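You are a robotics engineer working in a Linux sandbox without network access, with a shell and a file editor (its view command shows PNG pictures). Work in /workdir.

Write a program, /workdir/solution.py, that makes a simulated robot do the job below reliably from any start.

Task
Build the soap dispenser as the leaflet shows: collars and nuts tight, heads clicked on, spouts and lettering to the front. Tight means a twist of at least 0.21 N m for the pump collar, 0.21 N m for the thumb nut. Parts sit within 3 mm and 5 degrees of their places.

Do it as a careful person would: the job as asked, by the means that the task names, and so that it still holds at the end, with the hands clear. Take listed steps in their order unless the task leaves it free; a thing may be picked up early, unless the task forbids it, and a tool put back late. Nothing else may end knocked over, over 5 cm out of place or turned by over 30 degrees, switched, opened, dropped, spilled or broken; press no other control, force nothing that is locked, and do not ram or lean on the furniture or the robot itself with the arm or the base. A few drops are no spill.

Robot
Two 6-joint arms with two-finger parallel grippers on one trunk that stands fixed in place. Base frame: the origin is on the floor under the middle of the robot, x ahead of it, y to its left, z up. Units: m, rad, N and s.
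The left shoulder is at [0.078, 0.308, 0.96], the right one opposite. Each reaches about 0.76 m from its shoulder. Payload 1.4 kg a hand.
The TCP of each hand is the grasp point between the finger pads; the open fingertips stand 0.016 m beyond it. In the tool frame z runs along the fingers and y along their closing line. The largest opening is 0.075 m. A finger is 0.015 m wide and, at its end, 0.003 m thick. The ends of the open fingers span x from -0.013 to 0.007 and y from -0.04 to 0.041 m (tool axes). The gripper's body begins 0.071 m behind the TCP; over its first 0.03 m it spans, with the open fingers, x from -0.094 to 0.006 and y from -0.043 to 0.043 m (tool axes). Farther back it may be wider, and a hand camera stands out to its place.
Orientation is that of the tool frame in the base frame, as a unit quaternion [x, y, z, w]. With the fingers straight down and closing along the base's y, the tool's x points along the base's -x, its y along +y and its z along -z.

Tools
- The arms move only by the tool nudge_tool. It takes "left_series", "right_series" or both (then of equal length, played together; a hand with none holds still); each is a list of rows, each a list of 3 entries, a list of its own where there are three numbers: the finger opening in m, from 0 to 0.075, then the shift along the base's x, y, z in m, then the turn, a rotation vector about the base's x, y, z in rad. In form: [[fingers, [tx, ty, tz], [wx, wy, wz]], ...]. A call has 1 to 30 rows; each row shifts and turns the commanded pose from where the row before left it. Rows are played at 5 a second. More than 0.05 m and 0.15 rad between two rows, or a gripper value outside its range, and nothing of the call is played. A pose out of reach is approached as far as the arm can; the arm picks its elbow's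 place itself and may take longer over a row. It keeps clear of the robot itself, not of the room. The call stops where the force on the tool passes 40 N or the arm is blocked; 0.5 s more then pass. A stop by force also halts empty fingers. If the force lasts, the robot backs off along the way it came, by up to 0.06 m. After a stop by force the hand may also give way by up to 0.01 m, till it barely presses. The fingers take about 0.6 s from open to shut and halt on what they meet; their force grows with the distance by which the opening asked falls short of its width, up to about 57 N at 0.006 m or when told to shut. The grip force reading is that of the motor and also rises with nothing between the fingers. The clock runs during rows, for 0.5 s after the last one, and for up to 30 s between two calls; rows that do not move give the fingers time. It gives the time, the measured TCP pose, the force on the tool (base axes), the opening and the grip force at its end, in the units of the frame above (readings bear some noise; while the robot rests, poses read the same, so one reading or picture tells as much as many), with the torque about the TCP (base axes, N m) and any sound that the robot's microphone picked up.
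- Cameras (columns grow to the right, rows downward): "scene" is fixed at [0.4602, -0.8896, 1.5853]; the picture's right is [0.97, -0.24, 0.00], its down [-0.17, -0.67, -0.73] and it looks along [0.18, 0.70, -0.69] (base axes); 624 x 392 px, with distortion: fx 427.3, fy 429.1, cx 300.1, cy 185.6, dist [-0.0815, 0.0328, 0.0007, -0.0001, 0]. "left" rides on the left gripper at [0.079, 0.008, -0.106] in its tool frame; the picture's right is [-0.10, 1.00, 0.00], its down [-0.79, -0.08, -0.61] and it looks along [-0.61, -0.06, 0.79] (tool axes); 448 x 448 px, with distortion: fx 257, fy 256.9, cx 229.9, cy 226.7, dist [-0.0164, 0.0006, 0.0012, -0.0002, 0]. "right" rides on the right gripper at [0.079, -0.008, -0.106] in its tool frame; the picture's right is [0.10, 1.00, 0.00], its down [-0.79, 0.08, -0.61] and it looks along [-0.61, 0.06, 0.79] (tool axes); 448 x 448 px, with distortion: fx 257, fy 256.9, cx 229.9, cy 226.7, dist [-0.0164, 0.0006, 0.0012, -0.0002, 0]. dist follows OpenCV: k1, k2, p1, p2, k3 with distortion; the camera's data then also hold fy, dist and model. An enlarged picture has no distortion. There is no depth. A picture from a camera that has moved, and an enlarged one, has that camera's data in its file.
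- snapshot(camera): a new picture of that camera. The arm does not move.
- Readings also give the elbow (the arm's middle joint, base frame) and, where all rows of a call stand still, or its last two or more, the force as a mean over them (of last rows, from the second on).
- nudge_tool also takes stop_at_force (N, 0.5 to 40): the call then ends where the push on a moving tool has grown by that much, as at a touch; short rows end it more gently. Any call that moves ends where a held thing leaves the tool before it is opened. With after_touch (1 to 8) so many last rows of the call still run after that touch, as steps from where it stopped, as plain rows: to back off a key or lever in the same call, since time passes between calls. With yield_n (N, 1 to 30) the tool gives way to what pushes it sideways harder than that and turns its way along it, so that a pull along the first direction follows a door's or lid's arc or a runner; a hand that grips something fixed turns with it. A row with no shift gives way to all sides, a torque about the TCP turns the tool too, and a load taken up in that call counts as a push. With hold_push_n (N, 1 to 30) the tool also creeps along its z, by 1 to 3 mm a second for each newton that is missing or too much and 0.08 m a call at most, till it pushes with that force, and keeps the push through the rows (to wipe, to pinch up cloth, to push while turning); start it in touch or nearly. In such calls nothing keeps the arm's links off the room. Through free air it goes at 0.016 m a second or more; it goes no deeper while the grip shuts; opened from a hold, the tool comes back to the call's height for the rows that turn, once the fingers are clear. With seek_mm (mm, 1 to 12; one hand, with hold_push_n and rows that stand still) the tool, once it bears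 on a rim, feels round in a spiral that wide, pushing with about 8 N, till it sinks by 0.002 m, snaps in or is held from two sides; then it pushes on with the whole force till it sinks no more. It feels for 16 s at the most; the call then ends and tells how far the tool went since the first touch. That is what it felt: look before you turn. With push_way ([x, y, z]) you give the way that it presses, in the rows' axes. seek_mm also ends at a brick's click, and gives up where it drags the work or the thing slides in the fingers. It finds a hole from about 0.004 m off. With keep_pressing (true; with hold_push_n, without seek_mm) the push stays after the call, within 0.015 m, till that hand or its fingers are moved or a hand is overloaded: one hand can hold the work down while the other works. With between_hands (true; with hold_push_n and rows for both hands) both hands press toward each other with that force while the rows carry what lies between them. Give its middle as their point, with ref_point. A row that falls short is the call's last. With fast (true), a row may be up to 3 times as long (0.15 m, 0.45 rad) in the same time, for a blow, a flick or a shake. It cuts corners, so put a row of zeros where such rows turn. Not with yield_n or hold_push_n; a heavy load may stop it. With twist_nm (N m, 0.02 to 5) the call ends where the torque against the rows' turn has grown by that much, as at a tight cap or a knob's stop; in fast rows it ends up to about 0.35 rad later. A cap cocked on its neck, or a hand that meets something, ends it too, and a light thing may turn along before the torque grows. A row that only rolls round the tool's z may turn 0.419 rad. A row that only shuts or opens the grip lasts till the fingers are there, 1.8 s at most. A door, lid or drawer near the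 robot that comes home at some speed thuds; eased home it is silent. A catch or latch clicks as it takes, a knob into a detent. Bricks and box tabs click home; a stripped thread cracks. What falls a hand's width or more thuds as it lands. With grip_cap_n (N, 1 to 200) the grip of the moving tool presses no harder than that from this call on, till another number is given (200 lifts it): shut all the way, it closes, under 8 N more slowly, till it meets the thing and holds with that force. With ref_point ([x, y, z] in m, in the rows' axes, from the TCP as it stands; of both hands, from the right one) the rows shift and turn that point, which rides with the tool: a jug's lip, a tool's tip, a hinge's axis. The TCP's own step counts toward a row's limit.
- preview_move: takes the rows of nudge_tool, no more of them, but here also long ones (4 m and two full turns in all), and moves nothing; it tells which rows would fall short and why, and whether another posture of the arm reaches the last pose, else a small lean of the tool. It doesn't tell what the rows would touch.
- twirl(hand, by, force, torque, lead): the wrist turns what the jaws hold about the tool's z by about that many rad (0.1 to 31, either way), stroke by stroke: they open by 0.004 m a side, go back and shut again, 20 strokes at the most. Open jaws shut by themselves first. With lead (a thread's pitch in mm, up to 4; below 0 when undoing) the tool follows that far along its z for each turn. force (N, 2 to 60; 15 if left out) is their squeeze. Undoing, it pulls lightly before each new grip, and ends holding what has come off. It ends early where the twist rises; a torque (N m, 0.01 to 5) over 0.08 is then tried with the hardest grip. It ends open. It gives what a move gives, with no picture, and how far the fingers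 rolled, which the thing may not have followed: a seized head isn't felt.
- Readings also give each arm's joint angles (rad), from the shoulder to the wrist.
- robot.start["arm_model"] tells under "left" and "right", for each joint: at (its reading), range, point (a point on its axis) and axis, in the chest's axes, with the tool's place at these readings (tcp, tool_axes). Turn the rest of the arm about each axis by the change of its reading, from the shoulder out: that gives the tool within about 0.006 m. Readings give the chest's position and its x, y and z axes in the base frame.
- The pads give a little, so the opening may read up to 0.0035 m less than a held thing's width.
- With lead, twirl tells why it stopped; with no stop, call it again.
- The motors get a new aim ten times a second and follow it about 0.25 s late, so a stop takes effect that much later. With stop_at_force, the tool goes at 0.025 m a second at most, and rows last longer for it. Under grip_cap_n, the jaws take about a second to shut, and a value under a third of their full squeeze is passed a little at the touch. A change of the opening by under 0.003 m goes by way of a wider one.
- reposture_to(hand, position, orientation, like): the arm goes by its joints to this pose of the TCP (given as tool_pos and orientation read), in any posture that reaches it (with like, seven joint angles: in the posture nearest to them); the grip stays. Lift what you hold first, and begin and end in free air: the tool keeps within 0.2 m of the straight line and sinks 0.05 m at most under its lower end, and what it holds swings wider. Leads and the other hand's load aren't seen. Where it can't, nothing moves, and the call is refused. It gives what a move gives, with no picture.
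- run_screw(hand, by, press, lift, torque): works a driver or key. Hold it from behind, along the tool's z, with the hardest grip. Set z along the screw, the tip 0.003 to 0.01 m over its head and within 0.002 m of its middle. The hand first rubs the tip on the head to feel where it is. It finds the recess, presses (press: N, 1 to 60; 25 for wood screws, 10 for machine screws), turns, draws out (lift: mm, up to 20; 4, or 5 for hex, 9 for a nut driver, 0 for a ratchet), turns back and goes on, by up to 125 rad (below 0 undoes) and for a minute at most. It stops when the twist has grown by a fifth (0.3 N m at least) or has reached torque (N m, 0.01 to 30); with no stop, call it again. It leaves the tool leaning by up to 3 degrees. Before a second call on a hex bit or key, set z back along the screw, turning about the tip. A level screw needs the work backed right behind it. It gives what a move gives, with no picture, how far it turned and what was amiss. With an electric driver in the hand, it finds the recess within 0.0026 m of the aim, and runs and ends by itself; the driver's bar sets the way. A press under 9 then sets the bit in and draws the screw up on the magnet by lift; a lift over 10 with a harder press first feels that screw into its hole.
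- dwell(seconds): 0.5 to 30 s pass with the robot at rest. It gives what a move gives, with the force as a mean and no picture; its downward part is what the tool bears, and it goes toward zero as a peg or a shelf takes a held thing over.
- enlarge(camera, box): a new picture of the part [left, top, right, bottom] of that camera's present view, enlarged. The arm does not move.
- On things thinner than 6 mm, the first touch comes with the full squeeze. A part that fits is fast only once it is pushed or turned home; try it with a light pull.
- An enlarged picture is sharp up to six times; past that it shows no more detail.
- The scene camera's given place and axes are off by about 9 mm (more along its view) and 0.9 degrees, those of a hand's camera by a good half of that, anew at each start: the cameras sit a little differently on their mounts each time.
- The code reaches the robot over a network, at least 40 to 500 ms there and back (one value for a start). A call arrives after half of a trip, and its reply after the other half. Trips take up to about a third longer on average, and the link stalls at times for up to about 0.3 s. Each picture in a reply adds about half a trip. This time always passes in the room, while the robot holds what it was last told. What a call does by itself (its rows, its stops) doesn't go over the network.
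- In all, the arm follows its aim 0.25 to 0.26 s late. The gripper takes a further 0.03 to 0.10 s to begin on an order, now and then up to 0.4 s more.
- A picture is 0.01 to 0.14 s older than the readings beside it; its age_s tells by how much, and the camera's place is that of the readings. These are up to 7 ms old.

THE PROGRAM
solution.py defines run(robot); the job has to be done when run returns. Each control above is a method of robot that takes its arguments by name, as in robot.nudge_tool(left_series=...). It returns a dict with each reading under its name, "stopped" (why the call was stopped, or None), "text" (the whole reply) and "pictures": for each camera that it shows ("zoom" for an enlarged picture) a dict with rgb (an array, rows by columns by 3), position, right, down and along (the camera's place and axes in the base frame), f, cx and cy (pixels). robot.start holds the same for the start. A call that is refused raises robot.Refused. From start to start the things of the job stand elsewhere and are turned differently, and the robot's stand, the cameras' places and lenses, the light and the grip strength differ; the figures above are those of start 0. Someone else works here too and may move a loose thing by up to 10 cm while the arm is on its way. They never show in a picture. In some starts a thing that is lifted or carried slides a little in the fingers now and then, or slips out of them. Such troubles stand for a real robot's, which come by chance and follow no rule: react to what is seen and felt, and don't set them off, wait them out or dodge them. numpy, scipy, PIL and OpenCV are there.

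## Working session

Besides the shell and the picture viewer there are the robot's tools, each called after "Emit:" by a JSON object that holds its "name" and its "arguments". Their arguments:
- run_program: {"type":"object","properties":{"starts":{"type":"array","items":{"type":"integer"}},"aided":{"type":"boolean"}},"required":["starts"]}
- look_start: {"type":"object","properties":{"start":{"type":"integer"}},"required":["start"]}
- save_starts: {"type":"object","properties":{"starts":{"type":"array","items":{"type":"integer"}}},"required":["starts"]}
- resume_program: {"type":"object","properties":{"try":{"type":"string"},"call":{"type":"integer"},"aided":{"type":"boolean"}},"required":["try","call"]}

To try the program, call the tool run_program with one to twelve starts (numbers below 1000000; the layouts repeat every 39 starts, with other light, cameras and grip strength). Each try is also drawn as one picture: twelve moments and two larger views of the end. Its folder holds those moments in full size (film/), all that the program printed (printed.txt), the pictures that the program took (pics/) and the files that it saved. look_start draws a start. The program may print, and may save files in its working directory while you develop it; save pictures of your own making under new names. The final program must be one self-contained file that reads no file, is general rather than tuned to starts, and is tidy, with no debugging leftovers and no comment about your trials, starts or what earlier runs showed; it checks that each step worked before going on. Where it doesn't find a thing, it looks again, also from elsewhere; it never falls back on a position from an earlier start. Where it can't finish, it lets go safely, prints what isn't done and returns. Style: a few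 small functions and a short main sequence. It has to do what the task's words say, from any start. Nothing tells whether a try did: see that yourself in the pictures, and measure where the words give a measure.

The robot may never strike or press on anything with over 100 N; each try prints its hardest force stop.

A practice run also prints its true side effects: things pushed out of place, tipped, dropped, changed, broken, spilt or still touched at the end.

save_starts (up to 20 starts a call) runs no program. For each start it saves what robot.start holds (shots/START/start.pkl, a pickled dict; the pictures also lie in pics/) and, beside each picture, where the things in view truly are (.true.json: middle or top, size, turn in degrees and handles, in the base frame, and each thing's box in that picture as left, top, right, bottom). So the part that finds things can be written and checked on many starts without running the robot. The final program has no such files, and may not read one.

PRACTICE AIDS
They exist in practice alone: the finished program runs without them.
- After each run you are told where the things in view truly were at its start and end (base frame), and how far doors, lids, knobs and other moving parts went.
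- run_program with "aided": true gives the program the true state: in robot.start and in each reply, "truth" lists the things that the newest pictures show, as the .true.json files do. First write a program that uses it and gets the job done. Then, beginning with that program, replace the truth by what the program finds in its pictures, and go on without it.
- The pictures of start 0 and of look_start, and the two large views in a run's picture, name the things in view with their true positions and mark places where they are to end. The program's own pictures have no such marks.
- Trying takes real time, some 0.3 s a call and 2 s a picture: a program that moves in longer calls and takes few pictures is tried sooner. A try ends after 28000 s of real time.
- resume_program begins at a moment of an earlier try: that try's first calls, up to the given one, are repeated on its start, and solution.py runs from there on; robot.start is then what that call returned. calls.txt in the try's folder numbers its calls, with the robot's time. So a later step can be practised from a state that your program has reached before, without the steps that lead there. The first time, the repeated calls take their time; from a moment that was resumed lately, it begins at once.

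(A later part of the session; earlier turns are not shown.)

```bash
cd /workdir; cat src/h_hand.py
```

```text
# ---------------------------------------------------------------- picking up and putting down

CLOSE = np.array([.5 * MM, .5 * MM, 1.5 * MM, 1.2 * DEG, 1.2 * DEG, .8 * DEG])
NECK_RIM = .012     # a collar that is off centre lands on the bottle's neck so high over its seat
EMPTY = .0012     # the opening of fingers that have shut on nothing


def see(cell, arm, thing, spread):
    for more in 0, doubt(4, 2, 4, 4):
        thing.loosen(spread + more)
        if cell.look(arm, thing)[0]:
            return
    raise Lost(thing)


def reach_around(cell, arm, thing, grip):
    """Brings the open fingers around a thing, looking at it on the way."""
    target = lambda distance: backed_off(thing.pose() @ grip.tool, distance)
    above = min(apply(thing.pose(), thing.shape.points)[:, Z].max() - target(0)[Z, 3], .04)
    roomy = lambda extra: clearance(hand_balls(grip.width + extra), target(.004)[None], obstacles(cell, thing)) > .003
    take_turn(cell, arm)
    arm.opening = min(grip.width + next(filter(roomy, (.026, .018)), .012), WIDEST)
    go(cell, arm, target(above + .04))
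    see(cell, arm, thing, doubt(3, .2, .2, 3))
    arm.slide(target(above + .015), target(.002))
    see(cell, arm, thing, doubt(1, .2, .2, 1))
    for laxity in 1, 2, 3:
        arm.trim(target(0), PINCH, CLOSE * [2, 2, 1, 2, 2, 2] * grip.play * [laxity, laxity, min(laxity, 2), *[laxity] * 3], tries=3)
    if np.linalg.norm(arm.miss(target(0), PINCH, 0)[0][:3]) > .004 * grip.play:
        thing.shape.grips = [other for other in thing.shape.grips if other is not grip]
        raise Trouble(f'the fingers do not get around the {thing.name}')


def pick(cell, arm, thing, grip):
    rise = lift_out(cell, thing)
    reach_around(cell, arm, thing, grip)
    off = apply(inv(arm.pose()) @ thing.pose() @ grip.tool, PINCH) - PINCH
    arm.grip(0)
    if not -.005 < arm.width - grip.width < .003:
        raise Lost(thing)
    arm.source, arm.first_hold = (thing.pose(), rise), shift(off * [1, 0, 1]) @ inv(grip.tool)
    thing.put(arm, arm.first_hold, IN_HAND, PINCH)
    thing.sway(np.r_[0, 0, 0, grip.spin * thing.local[:3, Z]])
    arm.take(thing)
    arm.slide(shift(rise * UP) @ arm.pose())
    check_hold(cell, arm)
    arm.first_hold = thing.local


def has_slid(cell, view, arm):
    """Whether a view shows the held thing away from where it is believed to sit in the fingers."""
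    thing = arm.held
    cell.hang_screens(view, arm, thing)
    expected, cov = cell.belief.expect(arm.close_up, thing)
    wide = cov + slide_doubt(thing)
    near, far = Fit(view, thing.shape, expected, expected, wide, 2), best_fit(view, thing.shape, expected, wide)
    fit = far if far and far.merit() > 1.2 * near.merit() else near
    off = log6(inv(expected) @ fit.pose)
    return fit.merit() < GOOD_FIT or off @ fit.weight @ np.linalg.solve(np.eye(6) + cov @ fit.weight, off) > 16


def check_hold(cell, arm):
    """Measures how the held thing sits in the fingers, which may have changed; a plate's lean hardly shows from there."""
    thing = arm.held
    slide = SLIDE * [1, 1, 1, 1, .3 if thing in cell.plates else 1, 1]
    for spread, margin in (.4, .016), (4, .03):
        thing.loosen(spread * slide, PINCH)
        view = arm.photograph(apply(thing.pose(), thing.shape.points), margin)
        if spread < 1 and has_slid(cell, view, arm):
            thing.loosen(4 * slide, PINCH)
        if arm.width > EMPTY and cell.measure(view, arm, thing):
            return
    raise Lost(thing)


def let_go(cell, arm, width, away=.06):
    arm.relax(width + .012)
    arm.held = None
    take_turn(cell, arm)
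    arm.slide(backed_off(arm.pose(), away))


def set_down(cell, arm, pose, rise=.025):
    """Lowers the held thing from so high over a pose until it rests, and lets go of it."""
    thing = arm.held
    target = lambda height: shift(height * UP) @ pose @ inv(thing.local)
    take_turn(cell, arm)
    go(cell, arm, target(rise))
    try:
        check_hold(cell, arm)
    except Lost:
        if arm.width < EMPTY:
            raise
    arm.slide(target(.004), pace=.15)
    arm.sink(.02, 2)
    thing.put(None, shift(*(thing.pose() - pose)[:2, 3], 0) @ pose, doubt(2, 1, 1, 2))
    let_go(cell, arm, arm.width + .01)
    see(cell, arm, thing, doubt(4, .2, .2, 4))


def post_observer(cell, arm, seat):
    """Brings the other camera to where it will see the held part enter, across this one's sight; gives all viewers."""
    other, points = cell.other(arm), around_mouth(arm.held, seat, .018)[::2]
    middle, lowered = points.mean(0), shift((seat.entry + .003 - seat.height(arm.held)) * UP)
    screens = [(*body, 0) for body in obstacles(cell, arm.held)] + [(shape, lowered @ pose, .002) for shape, pose in arm.bodies()]
    sight = unit(middle - (lowered @ arm.camera.pose())[:3, 3])

    def drawback(eye):
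        hidden = [shape.hides(apply(inv(pose), points), apply(inv(pose), eye), margin) for shape, pose, margin in screens]
        return 16 * np.any(hidden, 0).mean() + 12 * (unit(middle - eye) @ sight) ** 2

    pose = vantage(cell, other, middle, .29, -20 * other.side, 20, .04, drawback)
    if pose is None:
        return [arm]
    go(cell, other, pose)
    return [other, arm]


def around_mouth(thing, seat, reach):
    """Points of a part that is about to go into its seat, within reach of the rim."""
    points = apply(seat.pose() @ shift((seat.entry + .003) * UP), thing.shape.cloud)
    return points[abs(points[:, Z] - seat.pose()[Z, 3] - seat.mouth) < reach]


def watch_seat(cell, viewers, thing, seat, wide=False):
    """Measures a part and the things around its seat, in one picture for each viewer; gives those seen."""
    points = around_mouth(thing, seat, .09)
    near = [other for other in cell.known(thing, *cell.mats) if other.parent not in (None, *cell.mats)
            and other.shape.distance(apply(inv(other.pose()), points)).min() < .03]
    things = list(dict.fromkeys([cell.bracket] * wide + [seat.parent, *near, thing]))
    points = np.concatenate([points, *(apply(each.pose(), each.shape.points) for each in (cell.bracket, thing) * wide)])
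    cell.bracket.loosen(doubt(.5, .05, .05, .2))
    spots = [points]
    if thing is cell.bar and not wide:
        spots = [apply(seat.pose(), [(0, y * MM, z) for z in (-.02, .035)]) for y in POSTS]
    return {each for arm in viewers for spot in spots
            for each in itertools.compress(things, cell.look(arm, *things, at=spot, margin=.025))}


def keep_watch(cell, viewers, seat, wide=False):
    """Watches the seat of the last viewer's part, and makes sure of the part or the bracket if one is not seen."""
    thing = viewers[-1].held
    seen = watch_seat(cell, viewers, thing, seat, wide)
    if thing not in seen:
        check_hold(cell, viewers[-1])
    if not seen - {thing} or wide and cell.bracket not in seen:
        see(cell, viewers[0], cell.bracket, doubt(2, .1, .1, 1))


def over_seat(thing, seat, height, aside=(0, 0)):
    """The tool pose that holds a part so high over its seat."""
    return seat.pose() @ shift(*aside, height) @ inv(thing.local)


def around(radius):
    """Where to try a seat: twice at its middle, then around that."""
    return np.r_[np.zeros((2, 3)), circle(radius, 0, count=4)][:, :2]


def beside(thing, seat):
    """How far a part is off its seat's axis at the rim."""
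    return np.linalg.norm(apply(inv(seat.pose()) @ thing.pose(), (seat.mouth - seat.height(thing)) * UP)[:2])


def line_up(cell, viewers, seat, rim, hover, aside=(0, 0), end=0):
    """Steers the held part by sight, hovering over the height of a rim, until sinking would bring it past that."""
    arm, thing = viewers[-1], viewers[-1].held
    allowed = CLOSE * ([1, 1, 1.5, .5, .5, .3] if thing is cell.bar else [1, 1, 1.5, 1, 1, 1])
    arm.slide(over_seat(thing, seat, rim + 2 * hover, aside), pace=.2)
    for count in range(6):
        keep_watch(cell, [arm] if count % 3 and thing is not cell.bar else viewers, seat)
        if seat.height(thing) < rim - .003 and beside(thing, seat) < .002:
            return
        if seat.height(thing) < rim + .4 * hover:
            arm.slide(over_seat(thing, seat, rim + 2 * hover, aside), pace=.2)
        target, tip = over_seat(thing, seat, rim, aside), apply(thing.local, end + (seat.mouth - rim) * UP)
        if arm.trim(target, tip, allowed * (1 + count / (10 if thing is cell.bar else 5)), hover):
            return
        if count > 1 and np.linalg.norm(arm.miss(target, tip, hover)[0][:2]) > .005:
            raise Trouble(f'the {thing.name} cannot be lined up with its seat')


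def after_contact(cell, viewers, seat):
    """Measures how high the held part is over its seat, allowing that a touch has shifted it or the bracket."""
    thing = viewers[-1].held
    cell.bracket.loosen(doubt(1.2, .05, .05, .4))
    thing.loosen(SLIDE * [.5, 1, .5, 1, .5, 1], PINCH)
    keep_watch(cell, viewers, seat)
    if beside(thing, seat) > .005:
        raise Trouble(f'the {thing.name} has come down beside its seat')
    return seat.height(thing)


def slip_in(cell, viewers, seat):
    """Sinks the held part past the rim of its seat; if it comes down on the rim, that tells its height."""
    arm, thing, depth = viewers[-1], viewers[-1].held, min(.005, .55 * (seat.entry - seat.rest))
    if arm.sink(seat.height(thing) - seat.entry + depth, 4) or after_contact(cell, viewers, seat) < seat.entry - depth / 2:
        return True
    if not seat.lead and abs(lift := seat.entry - seat.height(thing)) < .0016:
        on_rim = inv(seat.parent.pose()) @ thing.pose() @ shift(lift * UP)
        cell.belief.learn(seat.parent, thing, on_rim, np.diag(np.arange(6) == Z) / (.4 * MM) ** 2)
    return False


def slip_on(cell, viewers, seat):
    """Sinks the bar over both studs; while one end stays on top of its stud, it is lined up again with the other left on."""
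    arm, bar, ends = viewers[-1], cell.bar, np.outer(POSTS, [0, MM, 0])
    lifts = lambda: apply(inv(seat.pose()) @ bar.pose(), ends)[:, Z] - seat.entry
    for swing in 0, 0, .3, -.3, None:
        sunk = arm.sink(max(lifts().max(), 0) + .005, 2)
        if not sunk:
            after_contact(cell, viewers, seat)
        if sunk or lifts().max() < -.003:
            arm.slide(over_seat(bar, seat, .004), pace=.12)
            after_contact(cell, viewers, seat)
        if swing is None or lifts().max() < -.007 or lifts().min() > -.002:
            return lifts().max() < -.007
        end = ends[lifts().argmax()]
        on, up = shift(seat.entry * UP - end), shift(seat.entry * UP + end)
        lean = on @ turn(Z, swing * DEG) @ inv(on) @ up @ turn(X, .003 / end[Y]) @ inv(up)
        line_up(cell, viewers, seat._replace(local=seat.local @ lean), seat.entry, .0015, end=end)


def dip_in(cell, viewers, seat):
    """Feels the tip of an insert's tube into the bottle's neck."""
    arm, thing = viewers[-1], viewers[-1].held
    for aside in around(4 * MM):
        arm.slide(over_seat(thing, seat, seat.clear + .01, aside), pace=.2)
        keep_watch(cell, viewers, seat)
        arm.trim(over_seat(thing, seat, seat.clear, aside), thing.local[:3, 3], 3 * CLOSE, .008)
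        if arm.sink(max(seat.height(thing) - seat.clear, 0) + .007, 2):
            return
        thing.loosen(SLIDE, PINCH)
    raise Trouble(f'the {thing.name} does not go into its bottle')


def snap_on(cell, viewers, seat):
    arm = viewers[-1]
    arm.snapped = False
    arm.sink(seat.height(arm.held), 3)
    if not arm.snapped and seat.height(arm.held) > .006 and after_contact(cell, viewers, seat) > .0065:
        return False
    for force in np.arange(5, 17, 1.5):
        if not arm.snapped:
            arm.press(force)
    return arm.snapped or after_contact(cell, viewers, seat) < .0015


def enter(cell, arm, seat):
    """Lines the held part up and eases it into its seat, trying around that place if it meets the rim."""
    thing = arm.held
    ease_in = snap_on if thing in cell.heads else slip_on if thing is cell.bar else slip_in
    take_turn(cell, arm)
    go(cell, arm, over_seat(thing, seat, seat.clear + .018))
    check_hold(cell, arm)
    viewers = post_observer(cell, arm, seat)
    keep_watch(cell, viewers, seat, wide=True)
    if thing in cell.inserts:
        dip_in(cell, viewers, seat)
    elif seat.clear > seat.entry:
        arm.trim(over_seat(thing, seat, seat.clear + .008), thing.local[:3, 3], 3 * CLOSE)
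    for aside in around(1.3 * MM):
        line_up(cell, viewers, seat, seat.entry, .004, aside)
        if ease_in(cell, viewers, seat):
            return viewers
    raise Trouble(f'the {thing.name} does not go into its seat')


def push_home(cell, viewers, seat):
    """Sinks the held part as far into its seat as it slides, and lets go of it there."""
    arm, thing = viewers[-1], viewers[-1].held
    for force in 2, 4, 6, 8:
        if force > 2 and thing in cell.collars and seat.height(thing) > NECK_RIM - .001:
            line_up(cell, viewers, seat, NECK_RIM, .0022)
        if seat.height(thing) > seat.rest + .004 and not seat.lead:
            arm.slide(over_seat(thing, seat, seat.rest), pace=.12)
        arm.sink(seat.height(thing) - seat.rest + .005, force)
        if after_contact(cell, viewers, seat) < seat.rest + .002:
            break
    left = seat.height(thing) - seat.rest
    if left > .002 and (seat.lead or thing is cell.bar or left > seat.entry - .004):
        raise Trouble(f'the {thing.name} sticks {left / MM:.0f} mm above its seat')
    thing.put(seat.parent, seat.local @ shift(seat.height(thing) * bool(seat.rest) * UP), doubt(.5, .8, .6, 1) * max(left / .002, 1))
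    let_go(cell, arm, arm.width + .002)
    if thing not in watch_seat(cell, [arm], thing, seat):
        see(cell, arm, thing, doubt(.5, 1.5, 3, 1))


def bring(cell, thing, goals, rise):
    """Gets a thing in a grip that suits one of the goal poses, by way of stopovers; gives the arm and that goal."""
    for _ in range(5):
        arm, grip, end, final = plan_move(cell, thing, goals, rise)
        if not arm.held:
            pick(cell, arm, thing, grip)
        if final:
            return arm, end
        set_down(cell, arm, end)
    raise Trouble(f'cannot bring the {thing.name} to its place')
```

```bash
cd /workdir; cat src/c_see.py
```

```text
# ---------------------------------------------------------------- fitting models to pictures

# hue and its tolerance in degrees, least and most saturation
COLOURS = {'green': (135, 35, .25, 1), 'purple': (268, 32, .2, 1), 'orange': (28, 13, .62, 1),
           'gold': (50, 20, .4, 1), 'blue': (208, 22, .22, 1), 'grey': (0, 180, 0, .24), 'black': (0, 180, 0, .5)}
GOOD_FIT, GOOD_FIND = .17, .2


def camera_pose(picture):
    T = shift(picture['position'])
    T[:3, :3] = Rotation.from_matrix(np.c_[picture['right'], picture['down'], picture['along']]).as_matrix()
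    return T


class View:
    """An undistorted picture, its edges, and the screens (shape, pose, margin) that stand in the way."""

    def __init__(self, picture, balance=1):
        self.focus, self.centre = picture['f'], np.array([picture['cx'], picture['cy']])
        self.size, self.screens, self.masks = np.array(picture['rgb'].shape[1::-1]), [], {}
        self.smooth = cv2.GaussianBlur((picture['rgb'] * balance).astype(np.float32), (0, 0), 1)
        light = self.smooth.mean(2, keepdims=True)
        layers = np.concatenate([light, 1.5 * (self.smooth - light)], 2)
        gx, gy = cv2.Sobel(layers, -1, 1, 0) / 8, cv2.Sobel(layers, -1, 0, 1) / 8
        xx, xy, yy = (gx * gx).sum(2), (gx * gy).sum(2), (gy * gy).sum(2)
        floor = 3 * np.sqrt(np.median(xx + yy)) + .024 * cv2.GaussianBlur(light, (0, 0), 4) + .05
        self.tensor = np.stack([xx, xy, yy, floor], 2).astype(np.float32)

    def pixels(self, points):
        return points[..., :2] / points[..., 2:] * self.focus + self.centre

    def rays(self, pixels):
        return np.c_[(pixels - self.centre) / self.focus, np.ones(len(pixels))]

    def mask(self, colour):
        if colour not in self.masks:
            hue, saturation, value = cv2.split(cv2.cvtColor(self.smooth / 255, cv2.COLOR_RGB2HSV))
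            middle, tolerance, least, most = COLOURS[colour]
            lit = value < .5 * np.percentile(value, 75) if colour == 'black' else value > .06
            self.masks[colour] = (lit & (abs((hue - middle + 180) % 360 - 180) <= tolerance)
                                  & (saturation >= least) & (saturation <= most))
        return self.masks[colour]

    def inside(self, pixels):
        return ((pixels > 3) & (pixels < self.size - 4)).all(-1)

    def sample(self, layer, pixels):
        u, v = np.moveaxis(np.clip(np.round(pixels), 0, self.size - 1).astype(int), -1, 0)
        return layer[v, u]

    def screened(self, points, own=None):
        """Which points, given in the camera's frame, lie behind a screen."""
        hidden = np.zeros(len(points), bool)
        for shape, pose, margin in self.screens:
            if shape is not own:
                hidden |= shape.hides(apply(inv(pose), points), inv(pose)[:3, 3], margin)
        return hidden

    def shadow(self, *screens):
        """The pixels that these screens cover."""
        layer = np.zeros(self.size[::-1], np.uint8)
        for shape, pose, _ in screens:
            for ids, _, _ in shape.solids:
                seen = apply(pose, shape.points[ids])
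                if seen[:, Z].min() > .01:
                    cv2.fillConvexPoly(layer, cv2.convexHull(self.pixels(seen).astype(np.int32)), 1)
        return cv2.dilate(layer, np.ones((7, 7))) > 0

    def tint(self, shape, T):
        """The share of a shape's visible inside that has its colour."""
        core = apply(T, shape.core)
        core = core[self.inside(self.pixels(core)) & ~self.screened(core, shape)]
        return self.sample(self.mask(shape.colour), self.pixels(core)).mean() if shape.colour and len(core) else 1.

    def borders(self, colour, pixels):
        """Which pixels may lie on the edge of a thing in this colour; that only tells for the bright ones."""
        if colour not in ROWS:
            return np.ones(len(pixels))
        return self.sample(cv2.dilate(self.mask(colour).astype(np.uint8), np.ones((13, 13))), pixels)

    def blurred(self, sigma):
        other = copy.copy(self)
        other.tensor = cv2.GaussianBlur(self.tensor, (0, 0), sigma)
        return other

    def edges(self, pixels, normals):
        """The strength of an edge across these normals, raw and on a scale from 0 to 1."""
        xx, xy, yy, floor = np.moveaxis(
            cv2.remap(self.tensor, pixels.astype(np.float32), None, cv2.INTER_LINEAR), -1, 0)
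        a, b = normals.astype(np.float32).T[..., None]
        across = np.maximum(xx * a * a + 2 * xy * a * b + yy * b * b, 0)
        strength = np.maximum(np.sqrt(across) - 1.5 * np.sqrt(np.maximum(xx + yy - across, 0)), 0)
        return strength, (strength / (strength + floor + 1e-3)) ** 2


class Outline:
    """Evenly spaced points on the edges of a shape that can be seen in a view."""

    def __init__(self, view, shape, T, step=4., screened=True):
        seen = apply(T, shape.points)
        flat = view.pixels(np.c_[seen[:, :2], np.maximum(seen[:, 2], .005)])
        pairs = [shape.creases]
        for ids, _, outlined in shape.solids:
            if outlined:
                hull = ids[cv2.convexHull(flat[ids].astype(np.float32), returnPoints=False)[:, 0]]
                pairs.append(np.c_[hull, np.roll(hull, -1)])
        pairs = np.concatenate(pairs)
        pairs = pairs[(seen[pairs, 2] > .02).all(1)]
        lengths = np.linalg.norm(flat[pairs[:, 1]] - flat[pairs[:, 0]], axis=1).clip(0, 2000)
        marks = np.arange(step / 2, lengths.sum(), step)
        which = np.searchsorted(np.cumsum(lengths), marks)
        self.view, self.pairs = view, pairs[which]
        self.shares = 1 - (np.cumsum(lengths)[which] - marks) / lengths[which]
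        self.bind(shape)
        if screened:
            self.keep(view.inside(view.pixels(apply(T, self.points))))
            self.keep(~view.screened(apply(T, self.points), shape))
        self.keep(~shape.hides(self.points, inv(T)[:3, 3], -.15 * MM))

    def thinned(self, count, weights=None):
        """Keeps so many points, the more densely the greater their weights."""
        total = np.cumsum(np.ones(len(self.points)) if weights is None else weights)
        self.keep(np.unique(np.searchsorted(total, (np.arange(count) + .5) / count * total[-1])) if len(total) else [])
        return self

    def leverage(self, T, cov):
        """Shares by which the points count if each direction of doubt is to count alike."""
        _, normals, motion = self.project(T)
        slope = np.einsum('ni,nij->nj', normals, motion)
        shares = (slope @ np.linalg.inv(slope.T @ slope + len(slope) / 10 * np.linalg.inv(cov)) * slope).sum(1)
        shares = np.minimum(shares / shares.mean(), 6) + .3
        return shares / shares.sum()

    def bind(self, shape):
        start, end = shape.points[self.pairs.T]
        self.points, self.tangents = start + self.shares[:, None] * (end - start), unit(end - start)

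    def keep(self, chosen):
        for name in 'pairs', 'shares', 'points', 'tangents':
            setattr(self, name, getattr(self, name)[chosen])

    def project(self, T):
        """Pixels and edge normals of the points, and how the pixels move with the pose."""
        seen = apply(T, self.points)
        slope = np.concatenate([np.tile(np.eye(2), (len(seen), 1, 1)), -seen[:, :2, None] / seen[:, 2:, None]], 2)
        slope = slope * (self.view.focus / seen[:, 2:, None]) @ T[:3, :3]
        along = unit(np.einsum('nij,nj->ni', slope, self.tangents))
        motion = np.concatenate([slope, np.cross(self.points[:, None], slope)], 2)
        return self.view.pixels(seen), along[:, ::-1] * [1, -1], motion

    def match(self, T, sigma):
        """For each point the offset of the best edge nearby, its worth, and the offset's slope in the pose."""
        pixels, normals, motion = self.project(T)
        steps = np.arange(-np.ceil(3 * sigma) - 1, np.ceil(3 * sigma) + 2)
        strength, worth = self.view.edges(pixels[:, None] + steps[:, None] * normals[:, None], normals)
        a, b, c = strength[:, :-2], strength[:, 1:-1], strength[:, 2:]
        offsets = steps[1:-1] + np.clip((a - c) / np.minimum(a - 2 * b + c, -1e-6) / 2, -.5, .5)
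        worth = np.where((b >= a) & (b > c), worth[:, 1:-1] * np.exp(-(offsets / sigma) ** 2 / 2), 0)
        best = np.arange(len(pixels)), worth.argmax(1)
        return offsets[best], worth[best], np.einsum('ni,nij->nj', normals, motion)


def ball_grid(radii, limit):
    """Integer points inside an ellipsoid, or None if there are too many."""
    grid = np.zeros((1, 0))
    for k, radius in enumerate(radii):
        ticks = np.arange(-int(radius), int(radius) + 1)
        grid = np.c_[np.repeat(grid, len(ticks), 0), np.tile(ticks, len(grid))]
        grid = grid[((grid / radii[:k + 1]) ** 2).sum(1) <= 1]
        if len(grid) > limit:
            return None
    return grid


def peaks(scores, places, apart, count):
    """Indices of the best scores whose places lie apart."""
    scores, found = scores.copy(), []
    while len(found) < count and len(scores) and scores.max() > -1:
        found.append(scores.argmax())
        scores[np.linalg.norm(places - places[found[-1]], axis=1) < apart] = -1
    return found


def guesses(view, shape, T, cov, count):
    """Searches the doubt about a pose; gives the likeliest poses and the coarseness in pixels."""
    outline = Outline(view, shape, T)
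    if len(outline.points) < 12:
        return [], 0
    pixels, normals, motion = outline.thinned(140, outline.leverage(T, cov)).project(T)
    root = np.linalg.cholesky(cov)
    _, sizes, ways = np.linalg.svd(np.einsum('ni,nij->nj', normals, motion) @ root / len(pixels) ** .5, False)
    step = 2.2
    while (grid := ball_grid(3.2 * sizes / step + 1e-6, 9000)) is None:
        step *= 1.2
    sigmas = grid * step / (sizes + 1e-6)
    moves = sigmas @ ways @ root.T
    spots = pixels[:, None] + (motion @ moves.T).transpose(0, 2, 1)
    scores = view.blurred(step / 2).edges(spots, normals)[1].mean(0) * np.exp(-(sigmas ** 2).sum(1) / 80)
    return [T @ exp6(moves[i]) for i in peaks(scores, grid, 2.3, count)], step


class Fit:
    """A pose refined on the edges in a view, from a guess and against an expectation."""

    def __init__(self, view, shape, guess, expected, cov, sigma):
        self.pose, self.score, self.count, self.tint, self.surprise = guess, 0, 0, 0, 0
        prior = np.linalg.inv(cov)
        for stage in np.geomspace(max(sigma, 1.2), 1.2, 4):
            outline = Outline(view, shape, self.pose)
            if len(outline.points) < 12:
                return
            for last in 0, 0, 1:
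                offsets, worth, slope = outline.match(self.pose, stage)
                self.weight, self.pull = (slope.T * worth / stage ** 2 @ term for term in (slope, offsets))
                off = log6(inv(expected) @ self.pose)
                if not last or stage > 1.3:
                    self.pose = self.pose @ exp6(np.linalg.solve(self.weight + prior, self.pull - prior @ off))
        worth = worth * outline.leverage(self.pose, cov)
        self.score = min(worth.sum(), 1.8 * worth @ view.borders(shape.colour, outline.project(self.pose)[0]))
        self.count, self.tint, self.surprise = len(worth), view.tint(shape, self.pose), off @ prior @ off
        self.temper(outline.points)

    def temper(self, points, flaw=.2 * MM):
        """Limits the trust in the fit by what a small flaw of the model would do to it."""
        middle, eye = points.mean(0), inv(self.pose)[:3, 3]
        ratio = flaw / np.linalg.norm(points.std(0))
        floor = np.diag([flaw ** 2 / 2] * 3 + [ratio ** 2] * 3)
        floor[:3, :3] += np.outer(middle - eye, middle - eye) * ratio ** 2
        carry = adjoint(shift(middle))
        damp = np.linalg.inv(np.eye(6) + self.weight @ carry @ floor @ carry.T)
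        self.weight, self.pull = damp @ self.weight, damp @ self.pull

    def merit(self):
        return self.score * (.4 + .6 * self.tint) * np.exp(-self.surprise / 120)


def best_fit(view, shape, expected, cov, count=3):
    cov = cov + np.diag(doubt(.2, .2, .1, .1) ** 2)
    poses, step = guesses(view, shape, expected, cov, count)
    return max((Fit(view, shape, pose, expected, cov, 1.2 * step) for pose in poses), key=Fit.merit, default=None)


def pinned(view, shape, T, cov, pixels):
    """The doubt about a pose that is left once its place in the picture is known to so many pixels."""
    motion = Outline(view, shape, T, screened=False).project(T)[2].mean(0) / pixels
    return np.linalg.inv(np.linalg.inv(cov + np.diag(doubt(.2, .2, .1, .1) ** 2)) + motion.T @ motion)


def halo(view, shape, T):
    """Points, in the shape's frame, that are seen just outside of it."""
    points = shape.points[cv2.convexHull(view.pixels(apply(T, shape.points)).astype(np.float32), returnPoints=False)[:, 0]]
    points = np.r_[points, points[:1]]
    along = np.r_[0, np.cumsum(np.linalg.norm(np.diff(points, axis=0), axis=1))]
    ring = np.transpose([np.interp(np.linspace(0, along[-1], 32), along, axis) for axis in points.T])
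    sight = unit(ring - inv(T)[:3, 3])
    outward = unit(np.cross(np.gradient(ring, axis=0), sight))
    outward *= np.sign((outward * (ring - ring.mean(0))).sum())
    return ring + outward * (.012 * along[-1] + 3 * T[Z, 3] / view.focus)


def coloured_share(view, colour, pixels):
    clear = view.inside(pixels) & ~view.sample(view.blind, pixels)
    return (view.sample(view.mask(colour), pixels) & clear).sum(-1) / (clear.sum(-1) + 1e-9), clear.mean(-1)


def sightings(view, shape, to_camera, poses, spacing):
    """Scores poses in the room, all turned alike, by colour and by edges blurred to the spacing in pixels."""
    seen = lambda points, places: view.pixels(apply(to_camera, points @ poses[0, :3, :3].T + places[:, None]))
    scores, places = np.zeros(len(poses)), poses[:, :3, 3]
    pixels = seen(shape.core, places)
    tint, in_view = coloured_share(view, shape.colour, pixels)
    tiles = np.where((tint > .55) & (in_view > .45), pixels.mean(1) // (32 * spacing) @ [1, 100], np.nan)
    for tile in np.unique(tiles[tiles == tiles]):
        ids = np.flatnonzero(tiles == tile)
        ids = ids[np.argsort(-tint[ids])[:400]]
        T = to_camera @ poses[ids[0]]
        outline = Outline(view, shape, T, 2 * spacing, screened=False).thinned(90)
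        if len(outline.points) > 5:
            pixels = seen(outline.points, places[ids])
            worth = view.edges(pixels.swapaxes(0, 1), outline.project(T)[1])[1].T
            clear = view.inside(pixels) & ~view.sample(view.blind, pixels)
            spill = coloured_share(view, shape.colour, seen(halo(view, shape, T), places[ids]))[0]
            scores[ids] = ((worth * clear).sum(1) / (.6 * clear.sum(1) + .4 * clear.shape[1])
                           * tint[ids] ** 2 * (1 - spill / 2) ** 3)
    return scores
```

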